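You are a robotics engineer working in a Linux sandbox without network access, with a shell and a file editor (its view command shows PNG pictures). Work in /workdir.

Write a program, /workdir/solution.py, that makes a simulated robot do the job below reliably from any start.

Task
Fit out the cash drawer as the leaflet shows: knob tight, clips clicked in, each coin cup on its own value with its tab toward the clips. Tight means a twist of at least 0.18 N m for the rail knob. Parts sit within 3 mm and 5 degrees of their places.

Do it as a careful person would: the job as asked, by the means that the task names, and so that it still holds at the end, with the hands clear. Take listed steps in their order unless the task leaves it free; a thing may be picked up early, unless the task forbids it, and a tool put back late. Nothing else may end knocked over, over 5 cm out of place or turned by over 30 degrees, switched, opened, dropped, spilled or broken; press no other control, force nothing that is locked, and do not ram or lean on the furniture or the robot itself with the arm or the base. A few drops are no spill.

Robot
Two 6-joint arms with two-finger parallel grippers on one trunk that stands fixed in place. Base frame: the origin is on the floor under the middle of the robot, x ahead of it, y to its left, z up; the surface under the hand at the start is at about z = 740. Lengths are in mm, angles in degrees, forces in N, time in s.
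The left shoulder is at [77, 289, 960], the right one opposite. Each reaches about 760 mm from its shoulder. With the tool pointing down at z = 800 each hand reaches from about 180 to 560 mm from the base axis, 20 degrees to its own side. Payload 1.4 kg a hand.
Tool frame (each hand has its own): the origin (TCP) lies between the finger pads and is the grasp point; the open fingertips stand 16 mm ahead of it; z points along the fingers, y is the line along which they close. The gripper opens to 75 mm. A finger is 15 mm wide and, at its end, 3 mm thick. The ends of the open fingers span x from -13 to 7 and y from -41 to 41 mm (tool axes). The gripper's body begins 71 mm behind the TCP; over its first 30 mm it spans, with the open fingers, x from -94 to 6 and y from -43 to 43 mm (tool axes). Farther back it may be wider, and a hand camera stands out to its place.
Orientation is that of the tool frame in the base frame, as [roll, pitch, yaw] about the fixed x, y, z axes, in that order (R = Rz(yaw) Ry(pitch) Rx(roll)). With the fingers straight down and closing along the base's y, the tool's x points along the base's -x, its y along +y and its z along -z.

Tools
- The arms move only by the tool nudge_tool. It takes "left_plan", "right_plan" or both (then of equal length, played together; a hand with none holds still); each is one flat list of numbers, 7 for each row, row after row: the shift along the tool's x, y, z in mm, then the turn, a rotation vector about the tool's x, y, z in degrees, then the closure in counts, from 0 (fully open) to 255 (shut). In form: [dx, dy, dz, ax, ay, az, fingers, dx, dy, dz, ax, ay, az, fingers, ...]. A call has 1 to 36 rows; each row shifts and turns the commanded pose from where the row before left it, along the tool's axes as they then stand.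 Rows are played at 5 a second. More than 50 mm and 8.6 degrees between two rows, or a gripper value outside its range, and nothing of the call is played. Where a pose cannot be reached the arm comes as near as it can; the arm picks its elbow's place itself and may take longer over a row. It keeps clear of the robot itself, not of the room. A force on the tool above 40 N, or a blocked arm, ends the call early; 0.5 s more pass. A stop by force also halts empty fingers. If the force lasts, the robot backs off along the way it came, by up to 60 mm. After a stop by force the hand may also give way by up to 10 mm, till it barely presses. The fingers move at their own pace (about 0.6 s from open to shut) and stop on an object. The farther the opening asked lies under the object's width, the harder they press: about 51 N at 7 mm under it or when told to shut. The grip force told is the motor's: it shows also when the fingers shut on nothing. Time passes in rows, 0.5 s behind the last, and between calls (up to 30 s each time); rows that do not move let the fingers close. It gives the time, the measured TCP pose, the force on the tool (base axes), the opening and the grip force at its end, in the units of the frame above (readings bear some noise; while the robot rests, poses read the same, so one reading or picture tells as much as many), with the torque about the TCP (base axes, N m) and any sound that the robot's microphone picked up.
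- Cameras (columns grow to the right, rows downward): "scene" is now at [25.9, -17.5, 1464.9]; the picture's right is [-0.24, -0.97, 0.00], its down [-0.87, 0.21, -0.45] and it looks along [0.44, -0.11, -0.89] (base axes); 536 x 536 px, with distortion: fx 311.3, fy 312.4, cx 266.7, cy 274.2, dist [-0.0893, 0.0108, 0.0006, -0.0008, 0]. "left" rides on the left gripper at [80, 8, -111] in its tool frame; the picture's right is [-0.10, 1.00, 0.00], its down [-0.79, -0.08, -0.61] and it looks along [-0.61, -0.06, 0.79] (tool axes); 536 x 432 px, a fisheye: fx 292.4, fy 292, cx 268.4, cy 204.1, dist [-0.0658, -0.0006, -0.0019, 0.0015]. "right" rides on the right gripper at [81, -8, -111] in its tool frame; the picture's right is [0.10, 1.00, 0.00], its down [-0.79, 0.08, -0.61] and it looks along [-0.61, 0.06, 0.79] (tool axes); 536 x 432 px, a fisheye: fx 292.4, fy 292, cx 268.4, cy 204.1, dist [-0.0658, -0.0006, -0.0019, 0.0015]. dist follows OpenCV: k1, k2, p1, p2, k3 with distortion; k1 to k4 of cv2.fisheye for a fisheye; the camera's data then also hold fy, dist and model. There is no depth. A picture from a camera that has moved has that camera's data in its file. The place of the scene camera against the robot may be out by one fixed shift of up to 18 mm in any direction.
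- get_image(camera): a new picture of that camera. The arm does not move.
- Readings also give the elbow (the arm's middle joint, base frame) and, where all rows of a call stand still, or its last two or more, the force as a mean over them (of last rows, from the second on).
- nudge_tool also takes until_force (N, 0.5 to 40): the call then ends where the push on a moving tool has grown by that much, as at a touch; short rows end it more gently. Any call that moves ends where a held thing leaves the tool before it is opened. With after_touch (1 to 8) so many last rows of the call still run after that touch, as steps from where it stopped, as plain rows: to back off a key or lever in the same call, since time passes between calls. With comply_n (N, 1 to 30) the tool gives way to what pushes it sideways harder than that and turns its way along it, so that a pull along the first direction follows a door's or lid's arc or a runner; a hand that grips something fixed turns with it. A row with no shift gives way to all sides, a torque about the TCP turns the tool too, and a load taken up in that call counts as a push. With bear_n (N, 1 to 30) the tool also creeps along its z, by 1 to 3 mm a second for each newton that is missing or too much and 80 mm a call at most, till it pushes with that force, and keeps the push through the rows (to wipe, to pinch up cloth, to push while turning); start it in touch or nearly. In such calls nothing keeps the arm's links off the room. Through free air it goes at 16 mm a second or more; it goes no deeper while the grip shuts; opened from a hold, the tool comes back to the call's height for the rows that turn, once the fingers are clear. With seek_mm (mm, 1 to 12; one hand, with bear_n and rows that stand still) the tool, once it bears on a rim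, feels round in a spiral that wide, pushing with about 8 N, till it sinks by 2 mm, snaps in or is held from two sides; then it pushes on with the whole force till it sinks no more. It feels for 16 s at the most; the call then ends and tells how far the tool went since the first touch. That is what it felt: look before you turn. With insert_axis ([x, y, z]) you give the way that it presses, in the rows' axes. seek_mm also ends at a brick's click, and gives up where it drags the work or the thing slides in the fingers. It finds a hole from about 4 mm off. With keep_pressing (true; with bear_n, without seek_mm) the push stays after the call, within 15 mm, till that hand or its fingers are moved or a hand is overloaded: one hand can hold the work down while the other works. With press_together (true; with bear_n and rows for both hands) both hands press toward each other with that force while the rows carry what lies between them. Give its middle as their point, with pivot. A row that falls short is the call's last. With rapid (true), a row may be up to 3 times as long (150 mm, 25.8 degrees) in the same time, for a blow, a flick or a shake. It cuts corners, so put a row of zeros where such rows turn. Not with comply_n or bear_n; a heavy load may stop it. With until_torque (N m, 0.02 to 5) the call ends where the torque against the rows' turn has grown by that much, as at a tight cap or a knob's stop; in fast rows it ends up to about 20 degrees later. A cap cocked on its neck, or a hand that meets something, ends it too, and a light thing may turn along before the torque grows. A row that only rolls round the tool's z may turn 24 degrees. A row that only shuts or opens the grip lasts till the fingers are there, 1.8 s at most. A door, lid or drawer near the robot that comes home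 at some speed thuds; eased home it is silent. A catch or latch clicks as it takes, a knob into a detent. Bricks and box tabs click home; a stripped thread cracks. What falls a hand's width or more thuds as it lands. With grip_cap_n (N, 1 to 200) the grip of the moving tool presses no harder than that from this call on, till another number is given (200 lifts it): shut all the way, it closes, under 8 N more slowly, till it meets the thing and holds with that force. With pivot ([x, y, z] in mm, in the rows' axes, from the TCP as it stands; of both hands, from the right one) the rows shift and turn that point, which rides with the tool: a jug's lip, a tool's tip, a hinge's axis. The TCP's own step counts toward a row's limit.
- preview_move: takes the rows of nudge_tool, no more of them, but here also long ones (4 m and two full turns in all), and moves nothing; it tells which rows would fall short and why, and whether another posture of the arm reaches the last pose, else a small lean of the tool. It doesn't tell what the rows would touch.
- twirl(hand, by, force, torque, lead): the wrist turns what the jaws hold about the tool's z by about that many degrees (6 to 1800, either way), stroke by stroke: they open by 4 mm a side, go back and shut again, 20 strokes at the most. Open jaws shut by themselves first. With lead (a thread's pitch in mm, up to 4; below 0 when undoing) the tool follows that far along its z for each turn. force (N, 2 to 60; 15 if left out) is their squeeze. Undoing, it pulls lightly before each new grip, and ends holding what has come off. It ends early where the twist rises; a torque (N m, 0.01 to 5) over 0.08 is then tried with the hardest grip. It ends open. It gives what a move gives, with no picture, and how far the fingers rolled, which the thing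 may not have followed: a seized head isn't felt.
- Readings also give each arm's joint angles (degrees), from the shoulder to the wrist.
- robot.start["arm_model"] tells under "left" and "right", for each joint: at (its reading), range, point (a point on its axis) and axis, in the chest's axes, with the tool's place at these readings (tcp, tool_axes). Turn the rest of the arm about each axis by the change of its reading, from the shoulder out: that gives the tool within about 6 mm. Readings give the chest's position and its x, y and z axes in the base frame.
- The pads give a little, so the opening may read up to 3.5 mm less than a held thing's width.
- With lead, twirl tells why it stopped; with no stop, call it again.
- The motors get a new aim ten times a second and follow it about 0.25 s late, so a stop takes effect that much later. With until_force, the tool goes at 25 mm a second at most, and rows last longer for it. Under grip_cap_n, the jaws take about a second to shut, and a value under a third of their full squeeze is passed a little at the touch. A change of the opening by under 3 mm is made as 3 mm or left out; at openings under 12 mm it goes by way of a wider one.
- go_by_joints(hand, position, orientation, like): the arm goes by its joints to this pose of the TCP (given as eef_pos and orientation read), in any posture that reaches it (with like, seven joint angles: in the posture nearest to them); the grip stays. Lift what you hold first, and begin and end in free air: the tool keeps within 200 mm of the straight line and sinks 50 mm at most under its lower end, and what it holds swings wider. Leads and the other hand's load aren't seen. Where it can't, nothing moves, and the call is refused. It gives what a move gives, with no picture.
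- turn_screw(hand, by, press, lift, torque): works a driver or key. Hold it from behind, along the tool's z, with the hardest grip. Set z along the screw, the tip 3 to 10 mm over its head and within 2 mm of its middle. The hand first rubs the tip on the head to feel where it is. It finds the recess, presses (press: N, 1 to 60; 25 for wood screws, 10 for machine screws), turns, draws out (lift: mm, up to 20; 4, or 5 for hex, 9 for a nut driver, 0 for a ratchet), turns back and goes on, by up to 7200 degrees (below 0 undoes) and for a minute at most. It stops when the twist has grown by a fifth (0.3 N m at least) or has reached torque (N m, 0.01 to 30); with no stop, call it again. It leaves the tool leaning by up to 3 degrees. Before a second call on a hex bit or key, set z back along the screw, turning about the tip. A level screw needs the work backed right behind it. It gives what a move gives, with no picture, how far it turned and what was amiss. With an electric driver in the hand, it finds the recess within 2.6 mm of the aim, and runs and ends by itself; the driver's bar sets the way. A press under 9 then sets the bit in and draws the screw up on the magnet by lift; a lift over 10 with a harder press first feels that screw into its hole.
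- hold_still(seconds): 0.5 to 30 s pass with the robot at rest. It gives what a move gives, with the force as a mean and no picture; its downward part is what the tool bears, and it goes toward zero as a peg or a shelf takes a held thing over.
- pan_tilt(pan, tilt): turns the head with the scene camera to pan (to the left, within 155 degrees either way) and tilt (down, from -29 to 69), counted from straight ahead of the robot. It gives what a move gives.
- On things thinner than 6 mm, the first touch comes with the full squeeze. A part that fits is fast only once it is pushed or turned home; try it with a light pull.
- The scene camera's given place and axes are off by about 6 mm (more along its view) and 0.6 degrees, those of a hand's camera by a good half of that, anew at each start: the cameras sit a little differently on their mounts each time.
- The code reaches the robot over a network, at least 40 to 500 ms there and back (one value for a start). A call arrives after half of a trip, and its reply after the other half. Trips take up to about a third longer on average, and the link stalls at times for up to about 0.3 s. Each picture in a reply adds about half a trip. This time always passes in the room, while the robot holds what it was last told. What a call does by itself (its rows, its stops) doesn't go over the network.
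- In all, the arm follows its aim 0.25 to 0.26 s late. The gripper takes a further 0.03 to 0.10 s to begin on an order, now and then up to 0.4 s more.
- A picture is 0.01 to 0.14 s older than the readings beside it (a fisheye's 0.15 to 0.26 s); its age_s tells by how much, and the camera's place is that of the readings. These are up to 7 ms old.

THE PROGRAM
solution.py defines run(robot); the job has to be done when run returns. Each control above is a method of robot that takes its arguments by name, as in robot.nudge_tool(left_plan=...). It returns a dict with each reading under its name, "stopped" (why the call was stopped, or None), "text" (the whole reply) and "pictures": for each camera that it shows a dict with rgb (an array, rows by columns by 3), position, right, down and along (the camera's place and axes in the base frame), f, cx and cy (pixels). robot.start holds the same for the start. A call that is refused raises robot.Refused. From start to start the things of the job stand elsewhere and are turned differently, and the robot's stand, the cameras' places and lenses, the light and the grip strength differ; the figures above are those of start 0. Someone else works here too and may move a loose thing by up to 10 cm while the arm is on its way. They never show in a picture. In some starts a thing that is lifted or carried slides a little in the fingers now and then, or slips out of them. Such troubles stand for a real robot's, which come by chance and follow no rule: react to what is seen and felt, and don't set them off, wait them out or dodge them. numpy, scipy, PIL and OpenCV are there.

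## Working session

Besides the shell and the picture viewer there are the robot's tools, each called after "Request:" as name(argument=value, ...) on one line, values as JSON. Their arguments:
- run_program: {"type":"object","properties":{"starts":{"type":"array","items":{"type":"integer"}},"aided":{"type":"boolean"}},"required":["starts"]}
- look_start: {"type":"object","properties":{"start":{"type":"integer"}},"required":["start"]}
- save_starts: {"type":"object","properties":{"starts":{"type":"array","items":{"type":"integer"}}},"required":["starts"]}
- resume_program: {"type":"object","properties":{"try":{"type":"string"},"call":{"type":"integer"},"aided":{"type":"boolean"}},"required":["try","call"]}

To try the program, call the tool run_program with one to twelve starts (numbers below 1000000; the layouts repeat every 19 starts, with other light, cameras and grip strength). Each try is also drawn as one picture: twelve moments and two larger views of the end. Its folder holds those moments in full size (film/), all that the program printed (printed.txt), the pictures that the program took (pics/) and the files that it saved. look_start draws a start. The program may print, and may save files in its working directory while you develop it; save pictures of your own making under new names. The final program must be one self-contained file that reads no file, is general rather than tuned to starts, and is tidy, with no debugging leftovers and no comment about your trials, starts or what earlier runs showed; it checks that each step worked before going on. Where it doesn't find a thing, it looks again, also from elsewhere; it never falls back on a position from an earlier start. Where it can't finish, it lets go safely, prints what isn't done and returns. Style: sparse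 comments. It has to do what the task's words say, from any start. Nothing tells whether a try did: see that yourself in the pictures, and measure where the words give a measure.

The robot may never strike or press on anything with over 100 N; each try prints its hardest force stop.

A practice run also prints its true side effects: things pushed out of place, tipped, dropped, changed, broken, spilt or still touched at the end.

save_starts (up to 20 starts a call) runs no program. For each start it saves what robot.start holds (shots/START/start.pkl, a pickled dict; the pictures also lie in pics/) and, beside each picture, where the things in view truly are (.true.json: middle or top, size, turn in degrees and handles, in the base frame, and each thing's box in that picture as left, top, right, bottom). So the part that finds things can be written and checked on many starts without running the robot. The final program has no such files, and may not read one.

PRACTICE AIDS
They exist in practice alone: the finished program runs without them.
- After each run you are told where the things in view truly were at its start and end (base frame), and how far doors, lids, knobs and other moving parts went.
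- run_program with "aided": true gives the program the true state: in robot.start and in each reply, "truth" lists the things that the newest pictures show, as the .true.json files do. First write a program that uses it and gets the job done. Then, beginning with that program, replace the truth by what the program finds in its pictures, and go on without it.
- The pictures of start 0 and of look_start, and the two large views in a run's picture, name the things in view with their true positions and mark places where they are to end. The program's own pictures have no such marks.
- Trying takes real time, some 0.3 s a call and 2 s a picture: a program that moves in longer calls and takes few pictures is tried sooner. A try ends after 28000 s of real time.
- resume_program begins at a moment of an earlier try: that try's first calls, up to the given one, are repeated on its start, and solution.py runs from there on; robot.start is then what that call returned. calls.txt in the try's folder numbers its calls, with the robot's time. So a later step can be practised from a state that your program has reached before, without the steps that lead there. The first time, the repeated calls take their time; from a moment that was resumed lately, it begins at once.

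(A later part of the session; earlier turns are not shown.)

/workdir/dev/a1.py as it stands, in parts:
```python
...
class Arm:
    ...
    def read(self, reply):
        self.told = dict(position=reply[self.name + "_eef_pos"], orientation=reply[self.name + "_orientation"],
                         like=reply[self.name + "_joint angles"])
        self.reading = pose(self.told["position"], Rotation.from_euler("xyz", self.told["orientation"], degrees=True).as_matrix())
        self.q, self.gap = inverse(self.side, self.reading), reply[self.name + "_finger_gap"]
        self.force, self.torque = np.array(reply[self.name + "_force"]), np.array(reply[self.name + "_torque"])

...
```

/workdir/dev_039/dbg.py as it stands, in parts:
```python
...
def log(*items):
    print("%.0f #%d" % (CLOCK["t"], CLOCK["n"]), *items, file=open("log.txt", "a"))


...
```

View /workdir/v/a.png

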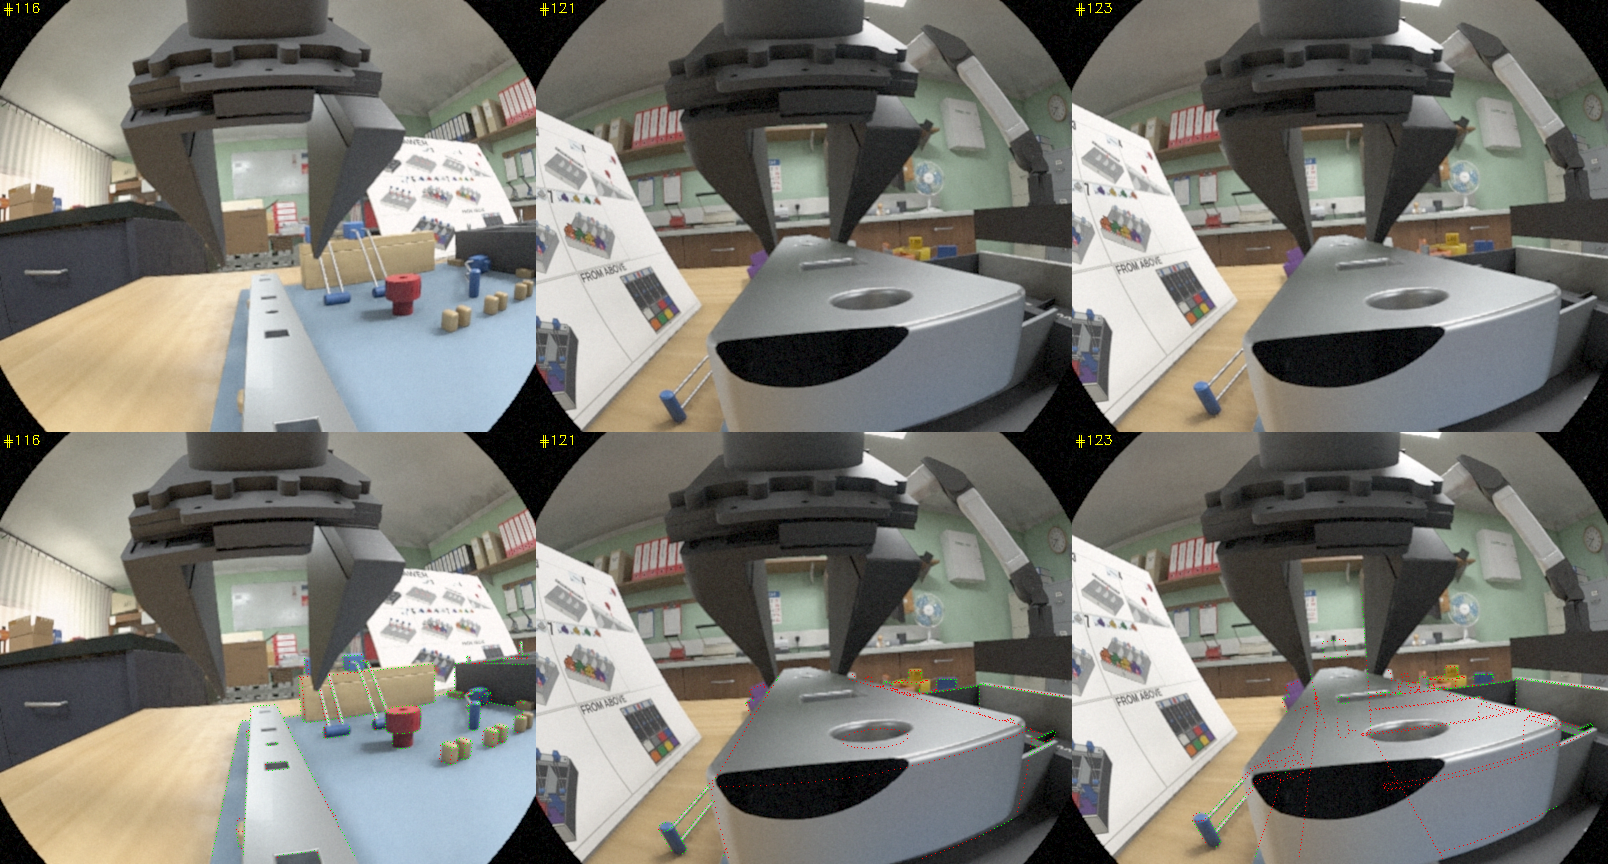

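```bash
cd /workdir; cat dev/g0.py
```

```text
def pinches(kind):
    """Where two fingers can take a part: point, closing axis, width, depths of the tips past the point, cost."""
    if kind == "divider":
        yield from (((x, 0, 19.5), Y, 3.9, (3, -7), abs(x) / 40) for x in (0, 25, -25, 50, -50))
        yield from (((x, 0, 19.5), Z, 39, (0.9,), 1.0) for x in (0, 48, -48))
    elif kind == "rail":
        yield from (((x, 0, 5), Y, 27.8, (3.5, 1.7, 0), abs(x) / 25) for x in range(-90, 91, 15))
        for a in (6, -6, 9, -9, 12, -12):
            yield from (((x, 0, 5), rx(a) @ Y, 28.2 + abs(a) / 12, (3, 1), 0.3 + abs(a) / 10 + abs(x) / 20) for x in range(-45, 46, 15))
    elif kind == "knob":
        yield from (((0, 0, 19.5), rz(a) @ X, 26, (6, 3), 0.0) for a in range(0, 180, 15))
        yield from (((0, 0, 4.5), rz(a) @ X, 15.6, (3.5,), 0.7) for a in range(0, 180, 30))
        yield (0, 0, 12.9), Z, 25.8, (4,), 1.0
    elif kind == "clip":
        yield (0, 0, 9), Y, 16.9, (6, 3.5, 1), 0.0
        yield from (((-78.3, 0, -40), ry(a) @ X, 9.9, (6, 2, -1), 1.0) for a in range(0, 180, 15))
        yield (-78.3, 0, -40), Y, 20.8, (3, 0.5), 1.6
        yield (0, 0, 4.7), Z, 25.4, (4, 0.5), 1.2
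        yield from (((-26.1 - 52.2 * t, 0, 10.3 - 50.3 * t), unit((-50.3, 0, 52.2)), 1.9, (7.4,), 2.4) for t in (0.3, 0.55, 0.75))
    else:
        yield from (((21.4, y, 43), X, 3.5, (8, 4), abs(y) / 30) for y in (0, 7, -7))
        yield (21.4, 0, 42), Y, 31.6, (7, 3), 0.5
        yield from (((x, y, 22), Y, 2.5, (6, 1), 0.5) for x in (0, 7, -7) for y in (33.7, -33.7))
        yield from (((-21.6, y, 22), X, 2.5, (6, 1), 0.5) for y in (0, 16, -16))
        yield from (((0, y, 17), X, 45.6, (5,), 0.6) for y in (0, 24, -24))
        yield from (((x, y, 14.75), Z, 29.5, (5,), 1.0) for x, y in ((-19, 0), (0, 31), (0, -31)))
        yield from (((x, 0, 14), Y, 69.8, (4,), 2.0) for x in (0, 11, -11))


@functools.cache
def grasps_of(kind):
    """Poses of the hand in a part's frame, with their widths and costs: each pinch from every side and both ways round."""
    rows = []
    for point, axis, width, depths, cost in pinches(kind):
        first = unit(np.cross(axis, Y if abs(axis[1]) < 0.9 else X))
        for angle in np.arange(0, 360, 7.5):
            z = rot(axis * angle) @ first
            for y in (axis, -axis):
                R = np.c_[np.cross(y, z), y, z]
                rows += [(pose(point + z * (depth - 16), R), width, cost + 0.3 * k) for k, depth in enumerate(depths)]
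    return [np.array(column) for column in zip(*rows)]


def rough_grasps(thing):
    """Grasps that only bring a lump of a small part between the pads, however the hand stands to its faces."""
    lumps = {"knob": [(KNOB.hulls[0], 40, 0)], "cup": [(thing.part.hulls[0], 62, 0)]}.get(thing.part.kind, [])
    if thing.part is CLIP:
        lumps = [(np.vstack(CLIP.hulls[::2]), 40, 0), (CLIP.hulls[1], 40, 0)]
        lumps += [(np.array([(-26.1 - 52.2 * u, y, 10.3 - 50.3 * u) for u in (t - 0.1, t + 0.1) for y in (6, -6)]), 8, 1.9)
                  for t in (0.15, 0.35, 0.6)]
    turns = np.array([hand_down(yaw, tilt) @ rz(spin) for tilt in range(4, 53, 6) for yaw in range(0, 360, 15 if tilt > 12 else 45)
                      for spin in range(0, 360, 10)])
    turns = turns[np.abs(turns[:, 2, 1]) < 0.55]
    slant, turns = np.abs(turns[:, 2, 1]), thing.T[:3, :3].T @ turns
    columns = [[np.zeros((0, 4, 4))], [[]], [[]]]
    for lump, widest, wire in lumps:
        local = lump @ turns
        middle, width = (local.min(1) + local.max(1)) / 2, np.ptp(local[..., 1], axis=1)
        for depth in (4, 0):
            for off in (0,) if wire else (0, 3, -3):
                G = np.tile(HERE, (len(turns), 1, 1))
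                G[:, :3, :3], G[:, :3, 3] = turns, (turns @ (middle + (off, 0, depth - 16))[..., None])[..., 0]
                for column, value in zip(columns, (G, width + wire, 3 + 2 * slant + abs(off) / 6 - depth / 8 + wire / 3)):
                    column.append(value[width < widest])
    return [np.concatenate(column) for column in columns]


class Hold:
    """One grasp G at one pose T of the part, with the opening and the way by which the fingers come and go."""

    def __init__(self, arm, index, G, width, T, cost, gap=None, way=Z, rough=False):
        self.arm, self.index, self.G, self.width, self.T, self.W = arm, index, G, width, T, T @ G
        self.cost, self.gap, self.way, self.rough = cost, gap or min(75.0, width + 16), way, rough


def strain(arm, W, press=0.0, steepest=62.0, rise=30.0):
    """Cost of hand poses for an arm that also has to rise from them and press below them; inf if it can't."""
    cost = np.full(W.shape[:-2], np.inf)
    tilt = np.degrees(np.arccos(np.clip(-W[..., 2, 2], -1, 1)))
    fit = tilt < steepest
    joints = np.array([arm.posture.joints(shifted(W[fit], Z * up)) for up in dict.fromkeys((0, -press, rise))])
    least, elbow, wrist = slack(joints).min(0), joints[..., 2].min(0), joints[..., 3].max(0)
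    stretch = np.maximum(0, 42 - elbow) ** 2 / 25 + np.maximum(0, 62 - elbow) ** 2 / 600 + np.maximum(0, wrist - 68) ** 2 / 300
    cost[fit] = np.where(least > 2.5, (tilt[fit] / steepest) ** 2 * 1.5 + 1.5 * np.maximum(0, 1 - least / 12)
                         + stretch + np.abs(joints[0, :, 5]) / 300, np.inf)
    return cost


def room(model, T, W, width, others):
    """Cost, opening and way for fingers that are to reach W beside these bodies, or None."""
    own = [(model, T)]
    if clearance(hand_at(W, width + 1.6), own, 1) < 0.1 or clearance(hand_at(W, width), others, 1) < 0.6:
        return None
    plumb = Z - W[:3, 1] * W[2, 1]
    ways = [unit(plumb), -W[:3, 2]] if plumb @ -W[:3, 2] > 0.3 else [-W[:3, 2]]
    found = []
    for spare in (16, 9):
        gap = min(75.0, max(width + spare, 13.0))
        free = clearance(hand_at(W, gap), others, 5)
        for way in ways if free > 0.6 else ():
            least = 5.0
            for back in (0, 7, 16, 28, 45):
                hand = hand_at(shifted(W, way * back), gap)
                least = clearance(hand, own + others if back else own, least)
                if least < 1.2:
                    break
            else:
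                found.append((0.12 * (5 - free) + 0.3 * (5 - least) + 0.02 * (16 - spare), gap, way))
                break
        if found and found[0][0] < 0.3:
            break
    return min(found, key=lambda f: f[0], default=None)


def apart(part, take, put):
    """How near the fingers of two hands come while one takes the part from the other; below 0 they collide."""
    least = 30.0
    for first, second in ((0, 0), (0, 15), (15, 0), (0, 40), (40, 0)):
        one = hand_at(take.G @ pose((0, 0, -first)), take.width + 12 * (second == 0))
        two = hand_at(put.G @ pose((0, 0, -second)), put.width + 16 * (first == 0))
        least = clearance(one, two, least)
        if least < 5 or clearance(one[2:], two[2:], 20) < 20 or clearance(one[:2] + two[:2], [(part.model, HERE)], 1) < -1:
            return -1.0
    return least


PLACES = np.array([(x, s * y, 0.0) for x in range(-135, 136, 18) for y in range(190, 407, 18) for s in (1, -1)])
MEETINGS = np.array([pose((x, y, z), rz(yaw) @ rx(roll) @ ry(dip)) for dip in range(30, 151, 15) for yaw in range(-40, 41, 20)
                     for roll in range(-40, 41, 20) for x in (320, 390) for y in (0, 70, -70) for z in (900, 960)])


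class Leg:
    """A thing's way from one hold to the next: to its goal or only to a stop, by one hand or passed on at a meeting."""

    def __init__(self, take, put, final, meeting=None):
        self.take, self.put, self.final, self.meeting = take, put, final, meeting


class Planner:
    """Finds how a thing gets from where it is to one of some goal poses, each with a fee."""

    def __init__(self, cell, thing, goals, fees=0.0, shunned=()):
        self.cell, self.arms, self.thing, self.part = cell, cell.arms, thing, thing.part
        self.goals, self.fees, self.shunned, self.others, self.rooms = goals, np.array(fees), shunned, cell.standing(thing), {}
        self.rise, self.press = {"divider": (50, 8), "knob": (20, 8), "clip": (20, 22)}.get(self.part.kind, (30, 6))
        self.relief = Relief([body for body in self.others if body[0].radius < 200 or body[0] in (BOARD, DRAWER)])
        self.G, self.width, self.base = grasps_of(self.part.kind)
        self.exact = np.arange(len(self.G))
        self.firm = np.flatnonzero(self.base < (0.95 if self.part in (CLIP, KNOB) else 99))
        self.rough = self.add(*rough_grasps(thing))
        here = thing.T @ self.G
        for W in shunned:
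            near = np.linalg.norm(here[:, :3, 3] - W[:3, 3], axis=1) < 12
            self.base = self.base + 1.5 * (near & (np.einsum("nij,ij->n", here[:, :3, :3], W[:3, :3]) > 2.7))

    def add(self, G, width, base):
        self.G, self.width, self.base = (np.concatenate(pair) for pair in zip((self.G, self.width, self.base), (G, width, base)))
        return np.arange(len(self.G) - len(G), len(self.G))

    def strains(self, poses, among, press=0.0):
        """By arm, grasp and pose; inf also where the fingers plainly stick in the ground."""
        W = np.array(poses)[None] @ self.G[among][:, None]
        rise = self.rise if poses is self.goals or self.thing.at_home else 6
        costs = np.array([strain(arm, W, press, rise=rise) for arm in self.arms])
        g, k = np.nonzero(np.isfinite(costs).any(0))
        tips = np.array([(x, s, z) for z, x0, x1, _ in FINGER[:3] for x in (x0, x1) for s in (1, -1)])
        tips = tips * np.stack([1 + 0 * g, self.width[among][g] / 2 + 7, 1 + 0 * g], -1)[:, None]
        P = np.einsum("nij,nkj->nki", W[g, k, :3, :3], tips) + W[g, k, None, :3, 3]
        stuck = (self.relief.at(P, True) > P[..., 2]).any(1)
        costs[:, g[stuck], k[stuck]] = np.inf
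        return costs

    def hold(self, a, index, T, cost):
        G, width, key = self.G[index], self.width[index], (index, T.tobytes())
        if key not in self.rooms:
            self.rooms[key] = room(self.part.model, T, T @ G, width, self.others)
        if self.rooms[key]:
            extra, gap, way = self.rooms[key]
            free = min(self.arms[a].deck_room(shifted(T @ G, way * back), gap) for back in (0, 30))
            if free > 8:
                return Hold(self.arms[a], index, G, width, T, cost + extra + (28 - free) ** 2 / 60, gap, way, index >= len(self.exact))

    def holds(self, poses, among, press=0.0, fees=0.0, most=120):
        """Holds that work at any of these poses, cheapest first; one for each arm and grasp."""
        if not len(poses):
            return []
        costs = self.strains(poses, among, press) + self.base[among, None] + fees
        found, known = {}, len(self.rooms)
        for flat in np.argsort(costs, axis=None):
            a, g, k = np.unravel_index(flat, costs.shape)
            if np.isinf(costs[a, g, k]) or len(found) >= most or len(self.rooms) - known > 4000:
                break
            if (a, g) not in found and (hold := self.hold(a, among[g], poses[k], costs[a, g, k])):
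                found[a, g] = hold
        return sorted(found.values(), key=lambda h: h.cost)

    def carry(self):
        """The best leg by which one hand takes the thing straight to a goal."""
        first = self.strains([self.thing.T], self.firm) + self.base[self.firm, None]
        usable = np.isfinite(first).any((0, 2))
        among, first = self.firm[usable], first[:, usable]
        last = self.strains(self.goals, among, self.press) + self.fees
        total, best, known = first + last, (np.inf, None), len(self.rooms)
        for flat in np.argsort(total, axis=None)[:20000]:
            a, g, k = np.unravel_index(flat, total.shape)
            if total[a, g, k] >= best[0] - 0.1 or len(self.rooms) - known > (250 if best[1] else 1500):
                break
            take = self.hold(a, among[g], self.thing.T, first[a, g, 0])
            put = take and self.hold(a, among[g], self.goals[k], last[a, g, k])
            if put and take.cost + put.cost < best[0]:
                best = take.cost + put.cost, Leg(take, put, True)
        return best[1]

    def meeting(self, take, put):
        """Cost and pose of the thing at which one hand can pass it to the other."""
        left, right = (take.G, put.G)[::take.arm.side]
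        across = unit(right[:3, 2] - left[:3, 2])
        ahead = left[:3, 2] + right[:3, 2]
        ahead = unit(ahead if np.linalg.norm(ahead) > 0.05 else left[:3, 0])
        frame = pose((left[:3, 3] + right[:3, 3]) / 2, np.c_[ahead, across, np.cross(ahead, across)])
        poses = self.cell.trunk[1] @ MEETINGS @ inv(frame)
        wrists = [(poses @ G @ np.r_[-TCP_FROM_WRIST, 1])[:, 1] for G in (left, right)]
        costs = np.where(wrists[0] - wrists[1] > 150, np.abs(MEETINGS[:, 1, 3]) / 300, np.inf)
        for T in self.shunned:
            costs += 3 * (np.linalg.norm(poses[:, :3] - T[:3], axis=1) @ (60, 60, 60, 1) < 150)
        for hold in (take, put):
            for back in (0, 50):
                fit = np.isfinite(costs)
                costs[fit] += strain(hold.arm, poses[fit] @ hold.G @ pose((0, 0, -back)), 0, 100, 0) / 2
        for k in np.argsort(costs)[:6]:
            hands = [body for hold in (take, put) for body in hand_at(poses[k] @ hold.G @ pose((0, 0, -20)), 40)]
            if np.isfinite(costs[k]) and clearance(hands + [(self.part.model, poses[k])], self.others, 15) >= 15:
                return costs[k], poses[k]
        return np.inf, None

    def pass_on(self, takes, puts):
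        """The best leg that takes the thing with one hand and puts it with the other."""
        pairs = []
        for take in takes:
            for put in puts:
                angle = math.degrees(math.acos(np.clip(take.G[:3, 2] @ put.G[:3, 2], -1, 1)))
                span = np.linalg.norm(apply(take.G, 12 * Z) - apply(put.G, 12 * Z))
                if take.arm is not put.arm and angle > 50 and span > 12:
                    pairs.append((take.cost + put.cost + ((angle - 100) / 60) ** 2 + 20 / span, take, put))
        best, met = (np.inf, None), 0
        for hope, take, put in sorted(pairs, key=lambda p: p[0])[:1200]:
            if hope >= best[0] - 1.5 or met > (20 if best[1] else 100):
                break
            if (tips := apart(self.part, take, put)) > 0:
                met += 1
                cost, M = self.meeting(take, put)
                if (cost := hope + cost + 0.05 * (30 - tips)) < best[0]:
                    best = cost, Leg(take, put, True, M)
        return best[1]

    def stops(self):
        """Poses in which the thing can be set down on a free part of the mat, with a fee for each."""
        poses, fees = HOMES[RAIL] * (self.part is RAIL), [0] * (self.part is RAIL)
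        spin = rz(heading(self.thing.T[2, 1::-1]) if self.part is KNOB else 0)
        for rest, fee in [(rest @ spin, fee) for rest, fee in self.part.stands]:
            P = self.part.model.corners @ rest.T
            low, high, hull = P.min(0), P.max(0), cv2.convexHull(P[:, :2].astype(np.float32))
            foot = np.array([(x, y, low[2]) for x in np.arange(low[0] - 10, high[0] + 14, 5) for y in np.arange(low[1] - 10, high[1] + 14, 5)
                             if cv2.pointPolygonTest(hull, (x, y), True) > -11])
            for yaw in range(0, 360, 20):
                T = pose(R=rz(yaw)) @ pose(-np.r_[(low + high)[:2] / 2, low[2]])
                free = np.flatnonzero((self.relief.at(PLACES[:, None] + apply(T, foot)) == 0).all(1))
                free = free[::1 + len(free) // 16]
                poses += [shifted(T @ pose(R=rest), p) for p in PLACES[free]]
                fees += [fee] * len(free)
        return poses, np.array(fees)

    def by_way_of(self, takes, stops, fees, onward):
        """The first leg of the best way that sets the thing down, to be taken up anew by one of the onward holds."""
        if not (stops and takes and onward):
            return None
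        legs, tipped = [], np.array(stops)[:, 2, :3] @ self.thing.T[2, :3] < 0.8
        for holds in (takes, onward):
            arms = [self.arms.index(h.arm) for h in holds]
            costs = self.strains(stops, np.array([h.index for h in holds]), 3)[arms, np.arange(len(holds))]
            costs += 4 * np.outer([h.rough for h in holds], tipped)
            legs.append((holds, arms, costs, costs + np.array([h.cost for h in holds])[:, None]))
        fees = fees + np.zeros(len(stops))
        hope, best, known = legs[0][3].min(0) + legs[1][3].min(0) + fees, (np.inf, None), len(self.rooms)
        for k in np.argsort(hope):
            if hope[k] >= best[0] - 0.2 or len(self.rooms) - known > (200 if best[1] else 1200):
                break
            pairs = []
            for holds, arms, costs, totals in legs:
                order = [i for i in np.argsort(totals[:, k])[:12] if np.isfinite(totals[i, k])]
                tried = ((holds[i], self.hold(arms[i], holds[i].index, stops[k], costs[i, k])) for i in order)
                pairs.append(next((pair for pair in tried if pair[1]), None))
            if all(pairs) and (cost := sum(h.cost for pair in pairs for h in pair) + fees[k]) < best[0]:
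                best = cost, Leg(*pairs[0], False)
        return best[1]

    def givers(self, puts):
        """Holds from which the other hand is likely to get the thing for one of these."""
        found = []
        for arm in self.arms:
            for put in [put for put in puts if put.arm is not arm][:1]:
                G = self.G[self.exact]
                span = np.linalg.norm((G @ (0, 0, 12, 1))[:, :3] - apply(put.G, 12 * Z), axis=1)
                for index in np.flatnonzero((span > 60) & (np.abs(G[:, :3, 2] @ put.G[:3, 1]) > 0.99))[::3]:
                    found.append(Hold(arm, index, G[index], self.width[index], HERE, self.base[index] + put.cost + 2.5))
        return found

    def plan(self, arm=None, afresh=False):
        """The next leg, or None. arm is the one that holds the thing, if any; afresh asks for a stop and a new grasp."""
        if arm:
            among = self.add([inv(arm.grip)], [arm.width + 2.5], [0.0])
            takes = [Hold(arm, among[0], self.G[-1], self.width[-1], self.thing.T, 0.0)]
            puts = self.holds(self.goals, among, self.press, self.fees) if not afresh else []
            leg = next((Leg(takes[0], put, True) for put in puts if put.arm is arm), None)
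        else:
            leg = self.carry()
        if leg:
            return leg
        takes = takes if arm else self.holds([self.thing.T], self.exact)
        firsts = sorted(takes + ([] if arm else self.holds([self.thing.T], self.rough, most=60)), key=lambda h: h.cost)[:60]
        puts = self.holds(self.goals, self.firm, self.press, self.fees, 60)
        if self.part is CLIP and not afresh:
            leg = self.by_way_of([h for h in takes if self.base[h.index] < 0.95], self.cell.free_sockets(), 0.0, puts)
        if self.part.kind != "cup" and not afresh:
            leg = leg or self.pass_on(takes, puts)
        if leg:
            return leg
        stops, fees = self.stops()
        if leg := self.by_way_of(firsts, stops, fees, puts + self.givers(puts)):
            return leg
        takes += [] if arm else self.holds([self.thing.T], self.exact[self.base[self.exact] > 0.65])
        alike = [T for T in stops if T[2, :3] @ self.thing.T[2, :3] > 0.8]
        return (self.pass_on(takes, self.holds(self.goals, self.firm, self.press, self.fees, 300))
                or self.by_way_of(firsts, stops, fees, self.holds(stops[:40:4], self.exact, most=200))
                or self.by_way_of(firsts, alike, 0.0, self.holds(alike[::1 + len(alike) // 12], self.exact, most=200)))
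```

```bash
cd /workdir; grep -h "PLAN rail" runs/04[13]*/log.txt runs/039*/log.txt | awk '{print $5,$6,$7,$8,$9,$10, $16,$17,$18}' | sed 's/c[0-9.]* //g' | sort | uniq -c | sort -rn | head -30; for r in runs/039* runs/041* runs/043*; do echo $r $(grep -A14 "PLAN rail" $r/log.txt | grep -E "PLAN rail|held|SLID" | head -4 | awk '{ if ($3=="PLAN") printf "%s ", $7; else printf "%s %s ", $3,$4}'); done
```

```text
      4 <left tilt46 tip[-12.9 0.3 2.9] <left tilt46
      4 <left tilt15 tip[0.4 0. 3.4] <left tilt15
      2 None        
      2 <left tilt53 tip[-15. 0. 5.] <left tilt53
      2 <left tilt53 tip[-15. -0. 5.] <left tilt53
      2 <left tilt53 tip[-12.6 0.3 3.2] <left tilt53
      2 <left tilt38 tip[0. 0. 5.] <left tilt38
      2 <left tilt32 tip[0.8 0. 3.5] -> <left c1.01
      2 <left tilt23 tip[ 0.7 -0. -> <left c0.99
      2 <left tilt23 tip[ 0.7 -0. -> <left c0.96
      1 <right tilt40 tip[-0. -0. 5.] -> <right c1.48
      1 <right tilt38 tip[ 0. -0. gap44> -> <right
      1 <left tilt8 tip[ 0.5 -0. -> <left c0.97
      1 <left tilt52 tip[-15. -0. 5.] <left tilt53
      1 <left tilt47 tip[-12.7 0.5 0.6] <right tilt60
      1 <left tilt47 tip[-12.7 0.5 0.6] <left tilt45
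      1 <left tilt45 tip[45. -0. 5.] <left tilt45
      1 <left tilt45 tip[0. 0. 5.] <left tilt45
      1 <left tilt45 tip[0. 0. 5.] -> <left c1.68
      1 <left tilt45 tip[-13. 0. -0.2] <right tilt60
      1 <left tilt45 tip[ 0. -0. -> <left c1.62
      1 <left tilt45 tip[ 0. -0. -> <left c1.61
      1 <left tilt38 tip[-0. 0. 5.] <left tilt38
      1 <left tilt38 tip[ 0. -0. -> <left c1.24
      1 <left tilt37 tip[ 0. -0. -> <left c1.36
      1 <left tilt32 tip[0.9 0. 3.5] -> <left c1.00
      1 <left tilt30 tip[-14.2 -0. 3.5] <left tilt30
      1 <left tilt30 tip[-14.1 0. 3.5] -> <left c0.85
      1 <left tilt25 tip[0.7 0. 3.4] -> <left c1.04
      1 <left tilt24 tip[0.7 0. 3.4] -> <left c1.05
runs/039_start22 tilt45 held <0.57 held <0.67
runs/039_start25 tilt15 held <0.66 held <0.66
runs/039_start26 tilt53 held <-0.43 held <-0.41
runs/039_start27 tilt53 held <0.04 held <0.05
runs/039_start28 tilt52 held <0.74 held <0.73
runs/039_start29 tilt23 held <0.78 held <0.76 tilt24
runs/039_start30 tilt38 held <0.66 held <0.63
runs/039_start31 tilt8 held <0.64 held <0.64
runs/039_start32 tilt38 held <0.69 held <0.66
runs/039_start35 tilt15 held <0.71 held <0.72
runs/039_start36 tilt15 held <0.72 held <0.73
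runs/039_start37 tilt30 held <0.74 held <0.75
runs/041_start22 tilt45 held <0.64 held <0.62
runs/041_start25 tilt15 held <0.69 held <0.67
runs/041_start29 tilt23 held <0.80 held <0.78
runs/041_start32 tilt38 held <0.70 held <0.69
runs/041_start38 tilt45 held <0.63 held <0.64
runs/041_start39 tilt45 held <0.57 held <0.62
runs/041_start40 tilt46 held <0.54 SLID <0.60 SLID <0.68
runs/041_start42 tilt53 held <0.01 held <0.04
runs/041_start43 tilt46 held <0.71 held <0.69
runs/041_start48 tilt23 held <0.71 held <0.72
runs/041_start52 tilt45 held <0.67 held <0.68
runs/041_start53 tilt37 held <0.66 held <0.65
runs/043_start29 tilt23 STOP left tilt22 held <0.80
runs/043_start43 tilt46 held <0.64 held <0.63 tilt47
runs/043_start44 tilt15 held <0.71 held <0.72
runs/043_start45 tilt53 held <0.18 held <0.16
runs/043_start46 tilt53 held <0.30 held <0.28 SLID <0.47
runs/043_start47 tilt53 held <0.05 held <0.04 SLID <0.48
runs/043_start48 tilt23 held <0.78 held <0.78
runs/043_start49 tilt38 held <0.70 held <0.69
runs/043_start50 tilt15 held <0.67 held <0.66
runs/043_start54 tilt15 held <0.74 held <0.72
runs/043_start55 tilt15 held <0.70 held <0.72
runs/043_start56 tilt30 held <0.71 held <0.72
```

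```bash
cd /workdir; python - <<'E'
import glob,re
for f in sorted(glob.glob('runs/03[3-9]*/log.txt')+glob.glob('runs/04*/log.txt')):
    L=open(f).read().splitlines(); kind=None
    for i,l in enumerate(L):
        w=l.split()
        if len(w)>3 and w[2]=='PLAN': kind=w[3] if w[3] in('rail','knob','clip','divider') else 'cup'
        if len(w)>3 and w[2]=='held': held=w[3]
        if len(w)>3 and w[2]=='SLID' and 'SLID' not in L[i+1]:
            ch=l.split('change')[1]; v=[float(x) for x in re.findall(r'-?\d+\.?\d*',ch)]
            turn=sum(x*x for x in v[3:])**.5
            if float(w[3][1:])<0.62 and turn>5: print(f[5:-8],w[1],kind,held,w[3],w[4],w[5],w[6],w[7],w[8],ch, '|',' '.join(L[i+1].split()[2:6]))
E
```

```text
037_start33 #261 clip <0.03 <0.45 sup0.46 n306 col0.62 bl0.52 sh0.86  [ 4.1 -2.  -1.2] [10.7 -5.1 -8.3] | go 21.0 [0. 0.
037_start33 #263 clip <0.45 <0.54 sup0.46 n310 col0.71 bl0.37 sh0.84  [ 4.3 -3.2 -3.3] [-5.3 11.5 -4.5] | go 14.0 [0. 0.
041_start42 #289 clip <0.15 <0.57 sup0.45 n87 col0.77 bl0.39 sh0.83  [5.1 1.1 0.1] [16.7  5.1  9. ] | TROUBLE clip it has
041_start52 #256 clip <0.13 <0.53 sup0.52 n149 col0.58 bl0.37 sh0.95  [ 4.4 -9.  -1.4] [ -9.2   1.  -10.6] | TROUBLE clip it has
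043_start46 #123 rail <0.28 <0.47 sup0.46 n96 col0.82 bl0.29 sh0.28  [-10.2  -1.1  -3.4] [ 2.2 45.6 -7.1] | TROUBLE rail it has
043_start47 #117 rail <0.04 <0.48 sup0.46 n93 col0.85 bl0.30 sh0.28  [-9.  -0.3 -8.4] [ 3.2 44.  -6.2] | TROUBLE rail it has
```

```bash
cd /workdir; sed -n 1,140p dev/p0.py
```

```text
def plan_view(view, T, z, xs, ys):
    """The picture as it lies on the plane z of the frame T."""
    grid = np.stack(np.meshgrid(xs, ys, indexing="ij") + (np.full((len(xs), len(ys)), z),), -1)
    uv = view.project(apply(T, grid)).astype(np.float32)
    return cv2.remap(view.smooth, uv, None, cv2.INTER_LINEAR, borderMode=cv2.BORDER_REPLICATE)


def find_station(view, height):
    """Fit of the board and the drawer to a picture of the scene camera; height is the mat's, roughly."""
    def features(rgb):
        logs = np.log(np.asarray(rgb, np.float32) + 8)
        return np.stack([np.clip(logs[..., 2] - logs[..., 0], -0.8, 0.6), 0.6 * logs[..., 1]], -1)

    xs, ys = np.arange(-200, 201, 8.0), np.arange(-470, 471, 8.0)
    x, y = np.meshgrid(xs, ys, indexing="ij")
    paint = np.where((np.abs(x) < MAT[1]) & (y > MAT[2]) & (y < MAT[3]), PAINT["mat"], PAINT["table"])
    paint[(np.abs(x) < 133) & (np.abs(y) < 154)] = PAINT["drawer"]
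    pattern, found = features(COLOURS[paint]), []
    for yaw in range(-40, 41, 5):
        T = pose((430, 0, height), rz(yaw))
        picture = features(plan_view(view, T, 0, np.arange(-480, 481, 8.0), np.arange(-790, 791, 8.0)))
        _, score, _, (column, row) = cv2.minMaxLoc(cv2.matchTemplate(picture, pattern, cv2.TM_CCOEFF_NORMED))
        found.append((score, T @ pose((8 * row - 280, 8 * column - 320, 0))))
    fits = []
    for _, T in sorted(found, key=lambda f: -f[0])[:2]:
        for root in (spread((9, 9, 14), (0.7, 0.7, 2.5)), spread((4, 4, 8), 0.6)):
            fit = Fit([(view, [])], [(BOARD, T), (DRAWER, T)], T[:3, 3], root)
            T = fit.T
        fits.append(fit)
    return max(fits, key=lambda f: f.support)


def pixel_grid(view, step):
    return np.stack(np.meshgrid(np.arange(0.0, view.width, step), np.arange(0.0, view.height, step)), -1)


def balance(view, bodies, gain):
    """Gives the view colour-true pictures by the mat's known colour; gain serves if the mat is hardly seen."""
    uv = pixel_grid(view, 9).reshape(-1, 2)
    uv = uv[view.inside(uv, 8)]
    soft = cv2.GaussianBlur(view.smooth, (0, 0), 0.8)
    on_mat = uv[cast(bodies, view.T[:3, 3], view.rays(uv))[1] == PAINT["mat"]].astype(int)
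    colours = soft[on_mat[:, 1], on_mat[:, 0]] + 1
    if len(colours) > 50:
        usual = np.median(colours / colours[:, 1:2], 0)
        colours = colours[np.abs(np.log(colours / colours[:, 1:2] / usual)).max(1) < 0.07]
    if len(colours) > 40:
        gain = COLOURS[PAINT["mat"]] / np.median(colours / colours[:, 1:2], 0) / np.percentile(colours[:, 1], 65)
    logs = np.log(soft * gain.astype(np.float32) + 10)
    red, blue = logs[..., 0] - logs[..., 1], logs[..., 2] - logs[..., 1]
    view.hue, view.chroma = np.degrees(np.arctan2(blue, red)), np.hypot(red, blue)
    view.light = logs[..., 1] - math.log(COLOURS[PAINT["mat"], 1] + 10)
    return gain


# Hue, its tolerance and the least chroma, in the plane of log(red / green) and log(blue / green).
HUES = {"red": (2, 24, 0.32), "knob": (2, 24, 0.32), "purple": (68, 26, 0.3), "blue": (128, 22, 0.38),
        "clip": (130, 22, 0.36), "green": (-147, 35, 0.25), "yellow": (-84, 12, 0.42), "orange": (-44, 15, 0.5)}
SHADES = {"white": (-0.25, 2.0), "grey": (-1.2, 0.15), "divider": (-0.7, 0.8), "steel": (-0.8, 2.0)}


def likeness(view, paint):
    """From -1 to 1 for each pixel: how much it looks like that paint."""
    if paint in HUES:
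        hue, width, least = HUES[paint]
        like = np.minimum((width - np.abs(wrap(view.hue - hue))) / 5, (view.chroma - least) / 0.08)
    else:
        low, high = SHADES[paint]
        along = view.chroma * np.cos(np.radians(view.hue - 130))
        like = np.minimum(np.minimum((0.115 - along) / 0.04, (0.22 - view.chroma) / 0.06),
                          np.minimum(view.light - low, high - view.light) / 0.15)
    return np.clip(like, -1, 1).astype(np.float32)


def find_leaflet(view, others):
    def rim(out):
        side = [(t, s * (210 + out)) for t in np.linspace(0.1, 0.9, 6) for s in (1, -1)]
        foot = [(-out / 300, y) for y in np.linspace(-190, 190, 12)]
        return np.array([(142 * t, y, 266 * t) for t, y in side + foot])

    like, found = likeness(view, "white"), []
    places = np.stack(np.meshgrid(np.arange(170, 400, 6.0), np.arange(-240, 241, 10.0), TABLE), -1).reshape(-1, 1, 3)
    for yaw in range(-24, 25, 3):
        uv = view.project(places + np.vstack([rim(-10), rim(10)]) @ rz(yaw).T).astype(np.float32)
        scores = cv2.remap(like, uv, None, cv2.INTER_LINEAR) @ np.repeat((1, -1), 24) / 48
        found.append((scores.max(), pose(places[scores.argmax(), 0], rz(yaw))))
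    score, T = max(found, key=lambda f: f[0])
    if score > 0.3:
        return Fit([(view, others)], [(LEAFLET, T)], T[:3, 3], spread((4, 5, 0.01), (0.01, 2, 1.5))).T


class Relief:
    """Heights of what loose parts can lie on."""

    def __init__(self, bodies):
        self.heights = np.full((350, 750), TABLE, np.float32)
        solids = [apply(T, corners) for model, T in bodies for _, corners, _ in model.solids]
        for corners in sorted(solids, key=lambda c: c[:, 2].max()):
            hull = cv2.convexHull(np.round((corners[:, 1::-1] + (750, 300)) * 8).astype(np.int32))
            cv2.fillConvexPoly(self.heights, hull, float(corners[:, 2].max()), shift=4)
        self.heights = np.minimum(self.heights, cv2.erode(self.heights, np.ones((2, 2))) + 40)
        self.feet = cv2.erode(self.heights, np.ones((5, 5)))

    def at(self, P, lenient=False):
        """Lenient: points that stick in a step's side count as beside it."""
        cell = np.clip(np.round((P[..., :2] + (300, 750)) / 2).astype(int), 0, (349, 749))
        heights, feet = (z[cell[..., 0], cell[..., 1]] for z in (self.heights, self.feet))
        return np.where(lenient & (heights - P[..., 2] > 5), feet, heights)

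    def settle(self, part, T, eye):
        """The pose in which the part comes to rest from T, kept on the line of sight."""
        for _ in range(5):
            P, mass = apply(T, part.model.points), apply(T, part.mass)
            lifts = np.c_[np.ones(len(P)), P[:, 1] - mass[1], mass[0] - P[:, 0]]
            up, *tilt = linprog(X, -lifts, P[:, 2] - self.at(P, True), bounds=[(None, None)] + [(-0.12, 0.12)] * 2).x
            sight = unit(mass - eye)
            T = twist(np.r_[sight * up / min(sight[2], -0.3), np.degrees(tilt), 0], mass) @ T
            if abs(up) < 0.3 and np.abs(tilt).max() < 0.01:
                break
        return T

    def on_ray(self, part, R, origin, ray):
        """Poses, turned by R with the anchor on the ray, that stand on the ground or on what juts from it."""
        points = (part.model.points - part.anchor) @ R.T
        points = points[np.argsort(points[:, 2])][::max(1, len(points) // 120)]
        low = points[0, 2]
        levels = np.array([TABLE, 0.0, FLOOR, 11.0, 37.3, LEDGE, RAIL_TOP])
        places = origin + ray * (levels[:, None] - low - origin[2]) / min(ray[2], -0.05)
        sunk = self.at(places[:, None] + points) - (places[:, None] + points)[..., 2]
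        stands = (sunk.max(1) > -2) & ((sunk > 3).mean(1) < np.where(levels < 1, 0.3, 0.12))
        return [pose(p - R @ part.anchor, R) for p in places[stands]]


def silhouette(view, part, T, corner, scale, shape):
    mask = np.zeros(shape, np.uint8)
    for hull in part.hulls:
        uv = (view.project(apply(T, hull)) - corner) * scale
        cv2.fillConvexPoly(mask, cv2.convexHull(np.round(np.clip(uv, -3000, 3000) * 16).astype(np.int32)), 1, shift=4)
```

```bash
cd /workdir; sed -n '/^class Fit/,$p' dev/v0.py | head -120; grep -n -A22 "^FINGER" dev/m0.py
```

```text
class Fit:
    """Moves bodies as one till their edges lie on those of the views. scenes: (view, other bodies) pairs."""

    def __init__(self, scenes, bodies, pivot, root, search=True, starts=3, spacing=6.0, margin=4.0):
        self.scenes, self.bodies, self.pivot, self.root = scenes, bodies, np.array(pivot, float), root
        self.spacing, self.margin = spacing, margin
        zero = np.zeros(root.shape[1])
        trials = self.search(zero, starts) if search else [zero]
        if len(trials) > 1:
            trials = [self.refine(z, (5,), 500) for z in trials]
            trials = [max(trials, key=lambda t: t[1] - 0.002 * t[0] @ t[0])[0]]
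        self.z, self.support = self.refine(trials[0], (4, 2.5), 900)
        self.move = twist(root @ self.z, self.pivot)
        self.T = self.move @ bodies[0][1]

    def edges(self, z, most):
        M = twist(self.root @ z, self.pivot)
        bodies = [(model, M @ T) for model, T in self.bodies]
        found = [Edges(view, bodies, others, self.spacing, self.margin, most) for view, others in self.scenes]
        return [e for e in found if e.count], self.pivot + self.root[:3] @ z

    def search(self, z, starts):
        edges, pivot = self.edges(z, 260)
        if not edges:
            return [z]
        motions = [(e.motion(pivot) @ self.root).astype(np.float32) for e in edges]
        J = np.concatenate([np.einsum("nij,ni->nj", m, e.normal) for m, e in zip(motions, edges)])
        _, gain, axes = np.linalg.svd(J / math.sqrt(len(J)), full_matrices=False)
        if gain[0] < 1.0:
            return [z]
        step = 2.0
        while np.prod(2 * np.floor(2.6 * gain / step + 0.3) + 1) > 9000:
            step *= 1.1
        ticks = [np.arange(-int(2.6 * g / step + 0.3), int(2.6 * g / step + 0.3) + 1) * step / max(g, 1e-6) for g in gain]
        grid = np.stack(np.meshgrid(*ticks), -1).reshape(-1, len(gain))
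        grid = grid[(grid ** 2).sum(1) < 11]

        def score(trials, blur):
            total = 0
            for e, m in zip(edges, motions):
                at = (e.uv[:, None] + (m @ (trials @ axes).T).transpose(0, 2, 1)).astype(np.float32)
                gx, gy = (cv2.remap(g, at, None, cv2.INTER_NEAREST) for g in e.view.slopes(blur))
                n = e.normal.astype(np.float32)[:, None, None]
                r = e.strength(gx * n[..., 0] + gy * n[..., 1]) * (blur / 1.2)
                total = total + e.weight @ (r / (r + 2 * e.half[:, None]))
            return total / sum(e.weight.sum() for e in edges) - 0.002 * (trials ** 2).sum(1)

        def distinct(trials, scores, apart, count):
            chosen = []
            for i in np.argsort(-scores)[:400]:
                if len(chosen) < count and all(np.linalg.norm((trials[i] - c) * gain) > apart for c in chosen):
                    chosen.append(trials[i])
            return np.array(chosen)

        best = distinct(grid, score(grid, min(4, max(1, round(step * 0.6)))), 1.5 * step, 4 * starts)
        random = np.random.default_rng(0)
        for size in (0.6 * step, 0.3 * step):
            trials = best[:, None] + random.normal(size=(len(best), 80, len(gain))) * np.minimum(size / (gain + 1e-6), 0.8)
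            trials[:, 0] = best
            scores = score(trials.reshape(-1, len(gain)), min(3, max(1, round(size)))).reshape(len(best), -1)
            best, scores = trials[np.arange(len(best)), scores.argmax(1)], scores.max(1)
        good = scores > scores.max() - 0.06
        return list(distinct(best[good], scores[good], 1.2, starts) @ axes)

    def refine(self, z, reaches, most):
        support, self.seen, self.used = 0.0, 0, []
        self.information = np.eye(len(z))
        for reach in reaches:
            edges, pivot = self.edges(z, most)
            if sum(e.count for e in edges) < 6:
                break
            J = np.concatenate([np.einsum("nij,ni->nj", e.motion(pivot), e.normal) for e in edges]) @ self.root
            offset, strength = (np.concatenate(a) for a in zip(*(e.find(reach) for e in edges)))
            weight = np.concatenate([e.weight for e in edges])
            dz = np.zeros(len(z))
            for width in np.geomspace(reach / 2, 0.8, 7):
                miss = offset - (J @ dz)[:, None]
                like = strength * np.exp(-miss ** 2 / (2 * width ** 2))
                pick = like.argmax(1)[:, None]
                w = like.max(1) * weight
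                JW = J.T * w / max(1.0, width) ** 2
                self.information = JW @ J + np.eye(len(z))
                dz = np.linalg.solve(self.information, JW @ np.take_along_axis(offset, pick, 1)[:, 0] - z)
            z = z + dz
            support, self.seen, self.used, self.liked = w.sum() / weight.sum(), len(w), edges, like.max(1)
        return z, support

    def tempered(self, count):
        """The result and its information if the samples are worth only so many independent ones."""
        share, one = min(1.0, count / max(self.seen, 1)), np.eye(len(self.z))
        information = one + share * (self.information - one)
        return np.linalg.solve(information, share * self.information @ self.z), information
94:FINGER = ((16, -6.5, 5.05, 3.9), (-14, -28.5, 7.55, 7.4), (-52.5, -47.5, 10.75, 19.9), (-62, -58, 11.55, 22))
95-
96-
97-@functools.cache
98-def make_hand(gap):
99-    m = Model()
100-    for s in (1, -1):
101-        cuts = [[(x, s * (gap / 2 + y), z) for x, y in ((x0, 0.9), (x1, 0.9), (x1, t), (x0, t))] for z, x0, x1, t in FINGER]
102-        for lower, upper in zip(cuts, cuts[1:]):
103-            m.loft(lower, upper, "hand")
104-    m.box(-94, 14, -gap / 2 - 26, gap / 2 + 26, -80, -57, "hand", False).box(-94, 8, -54, 54, -105, -70, "hand", False)
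105-    return m.box(-80, -8, -36, 36, -230, -100, "hand", False).done()
106-
107-
108-def make_finger(side):
109-    m = Model()
110-    cuts = [[(x, side * y, z) for x, y in ((x0, 0), (x1, 0), (x1, t), (x0, t))] for z, x0, x1, t in FINGER]
111-    for lower, upper in zip(cuts, cuts[1:]):
112-        m.loft(lower, upper, "hand")
113-    return m.done()
114-
115-
116-def make_palm():
--
123:FINGERS, PALM = (make_finger(1), make_finger(-1)), make_palm()
124-
125-
126-def hand_at(W, gap):
127-    return [(FINGERS[0], shifted(W, W[:3, 1] * gap / 2)), (FINGERS[1], shifted(W, -W[:3, 1] * gap / 2)), (PALM, W)]
128-
129-
130-BOARD, DRAWER, LEAFLET = make_board(), make_drawer(), make_leaflet()
131-DECK = Model().box(-140, 158, -405, 405, 792, 855, "hand").done(12)
132-TRUNK = Model().rod((0, 0, 600), (0, 0, 1500), 75, "hand", 8).box(-148, 166, -413, 413, 784, 863, "hand").done(12)
133-HERE = np.eye(4)
```

```bash
cd /workdir; sed -n 140,205p dev/p0.py; sed -n 116,122p dev/m0.py; cat off.py
```

```text
        cv2.fillConvexPoly(mask, cv2.convexHull(np.round(np.clip(uv, -3000, 3000) * 16).astype(np.int32)), 1, shift=4)
    return mask


def appearance(view, part, T, others):
    """How well the part's colour fills its outline, how ill its shading suits its faces, and the share in sight."""
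    uv = view.project(apply(T, np.vstack(part.hulls)))
    corner, size = uv.min(0), np.minimum(np.ptp(uv, axis=0), 900)
    scale = min(1.0, 60 / size.max())
    corner, shape = np.round(corner - 6 / scale), tuple((size[::-1] * scale + 12).astype(int))
    inner = silhouette(view, part, T, corner, scale, shape)
    outer = cv2.dilate(inner, np.ones((7, 7))) - cv2.dilate(inner, np.ones((3, 3)))
    rows, columns = np.nonzero(inner + outer)
    uv, own = np.round(np.c_[columns, rows] / scale + corner), inner[rows, columns] > 0
    eye, rays = view.T[:3, 3], view.rays(uv)
    depth, paint, _ = cast(others, eye, rays)
    its, its_paint, normal = cast([(part.model, T)], eye, rays)
    around = ~own
    own &= its_paint == PAINT[part.paint]
    seen = own & view.inside(uv) & (depth > its - 4)
    around &= view.inside(uv) & (paint != PAINT["hand"]) & ~akin(paint, part.paint)
    if seen.sum() < 8:
        return 0.0, 1.0, 0.0
    at = np.clip(uv[:, 1], 0, view.height - 1).astype(int), np.clip(uv[:, 0], 0, view.width - 1).astype(int)
    like = likeness(view, part.paint)[at] / 2 + 0.5
    local = apply(inv(T), eye + rays[seen] * its[seen, None])
    hollow = (part.kind == "cup") & (np.abs(local[:, 0]) < 21) & (np.abs(local[:, 1]) < 33.2) & (local[:, 2] > 3)
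    n = normal[seen]
    causes = np.c_[n[:, 2], -1.0 * hollow * (local[:, 2] < 29), n[:, :2], -n[:, :2], np.ones(len(n)), -np.ones(len(n))]
    light = np.log(view.smooth[at][seen].max(1) + 10)
    blotchy = np.abs(causes @ nnls(causes, light, maxiter=500)[0] - light).mean()
    return float(like[seen].mean() - like[around].sum() / max(outer.sum(), 1)), float(blotchy), seen.sum() / own.sum()


def akin(paints, paint):
    for family in (("red", "knob"), ("blue", "clip"), ("white", "grey", "divider", "steel", "front", "paper", "drawer", "hand")):
        if paint in family:
            return np.isin(paints, [PAINT[name] for name in family])
    return paints == PAINT[paint]


class Sighting:
    """A part fitted to a view from a guess of its pose."""

    def __init__(self, view, part, T, others, root, pivot=None):
        pivot = apply(T, part.model.middle) if pivot is None else pivot
        self.fit = Fit([(view, others)], [(part.model, T)], pivot, root, True, 2, 3.0)
        self.part, self.T = part, self.fit.T
        self.colour, self.blotchy, self.share = appearance(view, part, self.T, others)
        self.score = (self.fit.support + 0.7 * self.colour - self.blotchy * (0.5 if part is CLIP else 1)) / 1.4
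        self.score -= 0.4 * max(0.0, 0.42 - self.fit.support)
        self.score *= min(1.0, self.fit.seen / 25) * min(1.0, 0.75 + self.share / 2)

    @property
    def rank(self):
        return self.score + 0.07 * (self.part.kind == "cup" and self.T[2, 2] > 0.8)


def track(view, part, T, others):
    """The part's free fit near T, repeated while it gets better."""
    best = Sighting(view, part, T, others, spread(2, 2.5))
    for _ in range(3):
        again = Sighting(view, part, best.T, others, spread(2, 2.5)) if best.score < 0.8 else best
        if again.score < best.score + 0.015:
            break
        best = again
def make_palm():
    """Body, camera and wrist, with some room to spare."""
    m = Model().box(-96, 11, -46, 46, -102, -66, "hand").box(-10, 85, -17, 17, -134, -116, "hand")
    m.rod((88, -21, -121), (88, 21, -121), 18, "hand", 8).rod((-44, 0, -100), (-44, 0, -150), 36, "hand", 8)
    return m.rod((-44, 0, -150), (-44, 0, -215), 60, "hand", 8).done(8)


# offline cell from a saved state
exec(open('show.py').read().split("if __name__")[0])
for _f in ['dev/a1.py','dev/c1.py']+sorted(glob.glob('dev/s?.py'))+['dev/dbg.py']: exec(compile(open(_f).read(),_f,'exec'))
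np.set_printoptions(precision=2,suppress=True,linewidth=200)
def log(*a): print(*a)
class Bot:
    start=pickle.load(open('shots/0/start.pkl','rb'))
def cell_at(run,n):
    run=glob.glob('runs/'+run+'*')[0][5:]; c=Cell(Bot()); restore(c,state(run,n)); c.run=run; return c
def view_at(c,n):
    v=shot(c.run,n,None); balance(v,c.seen(None,c.arms['right' in picture(c.run,n)]),np.ones(3)); return v
```

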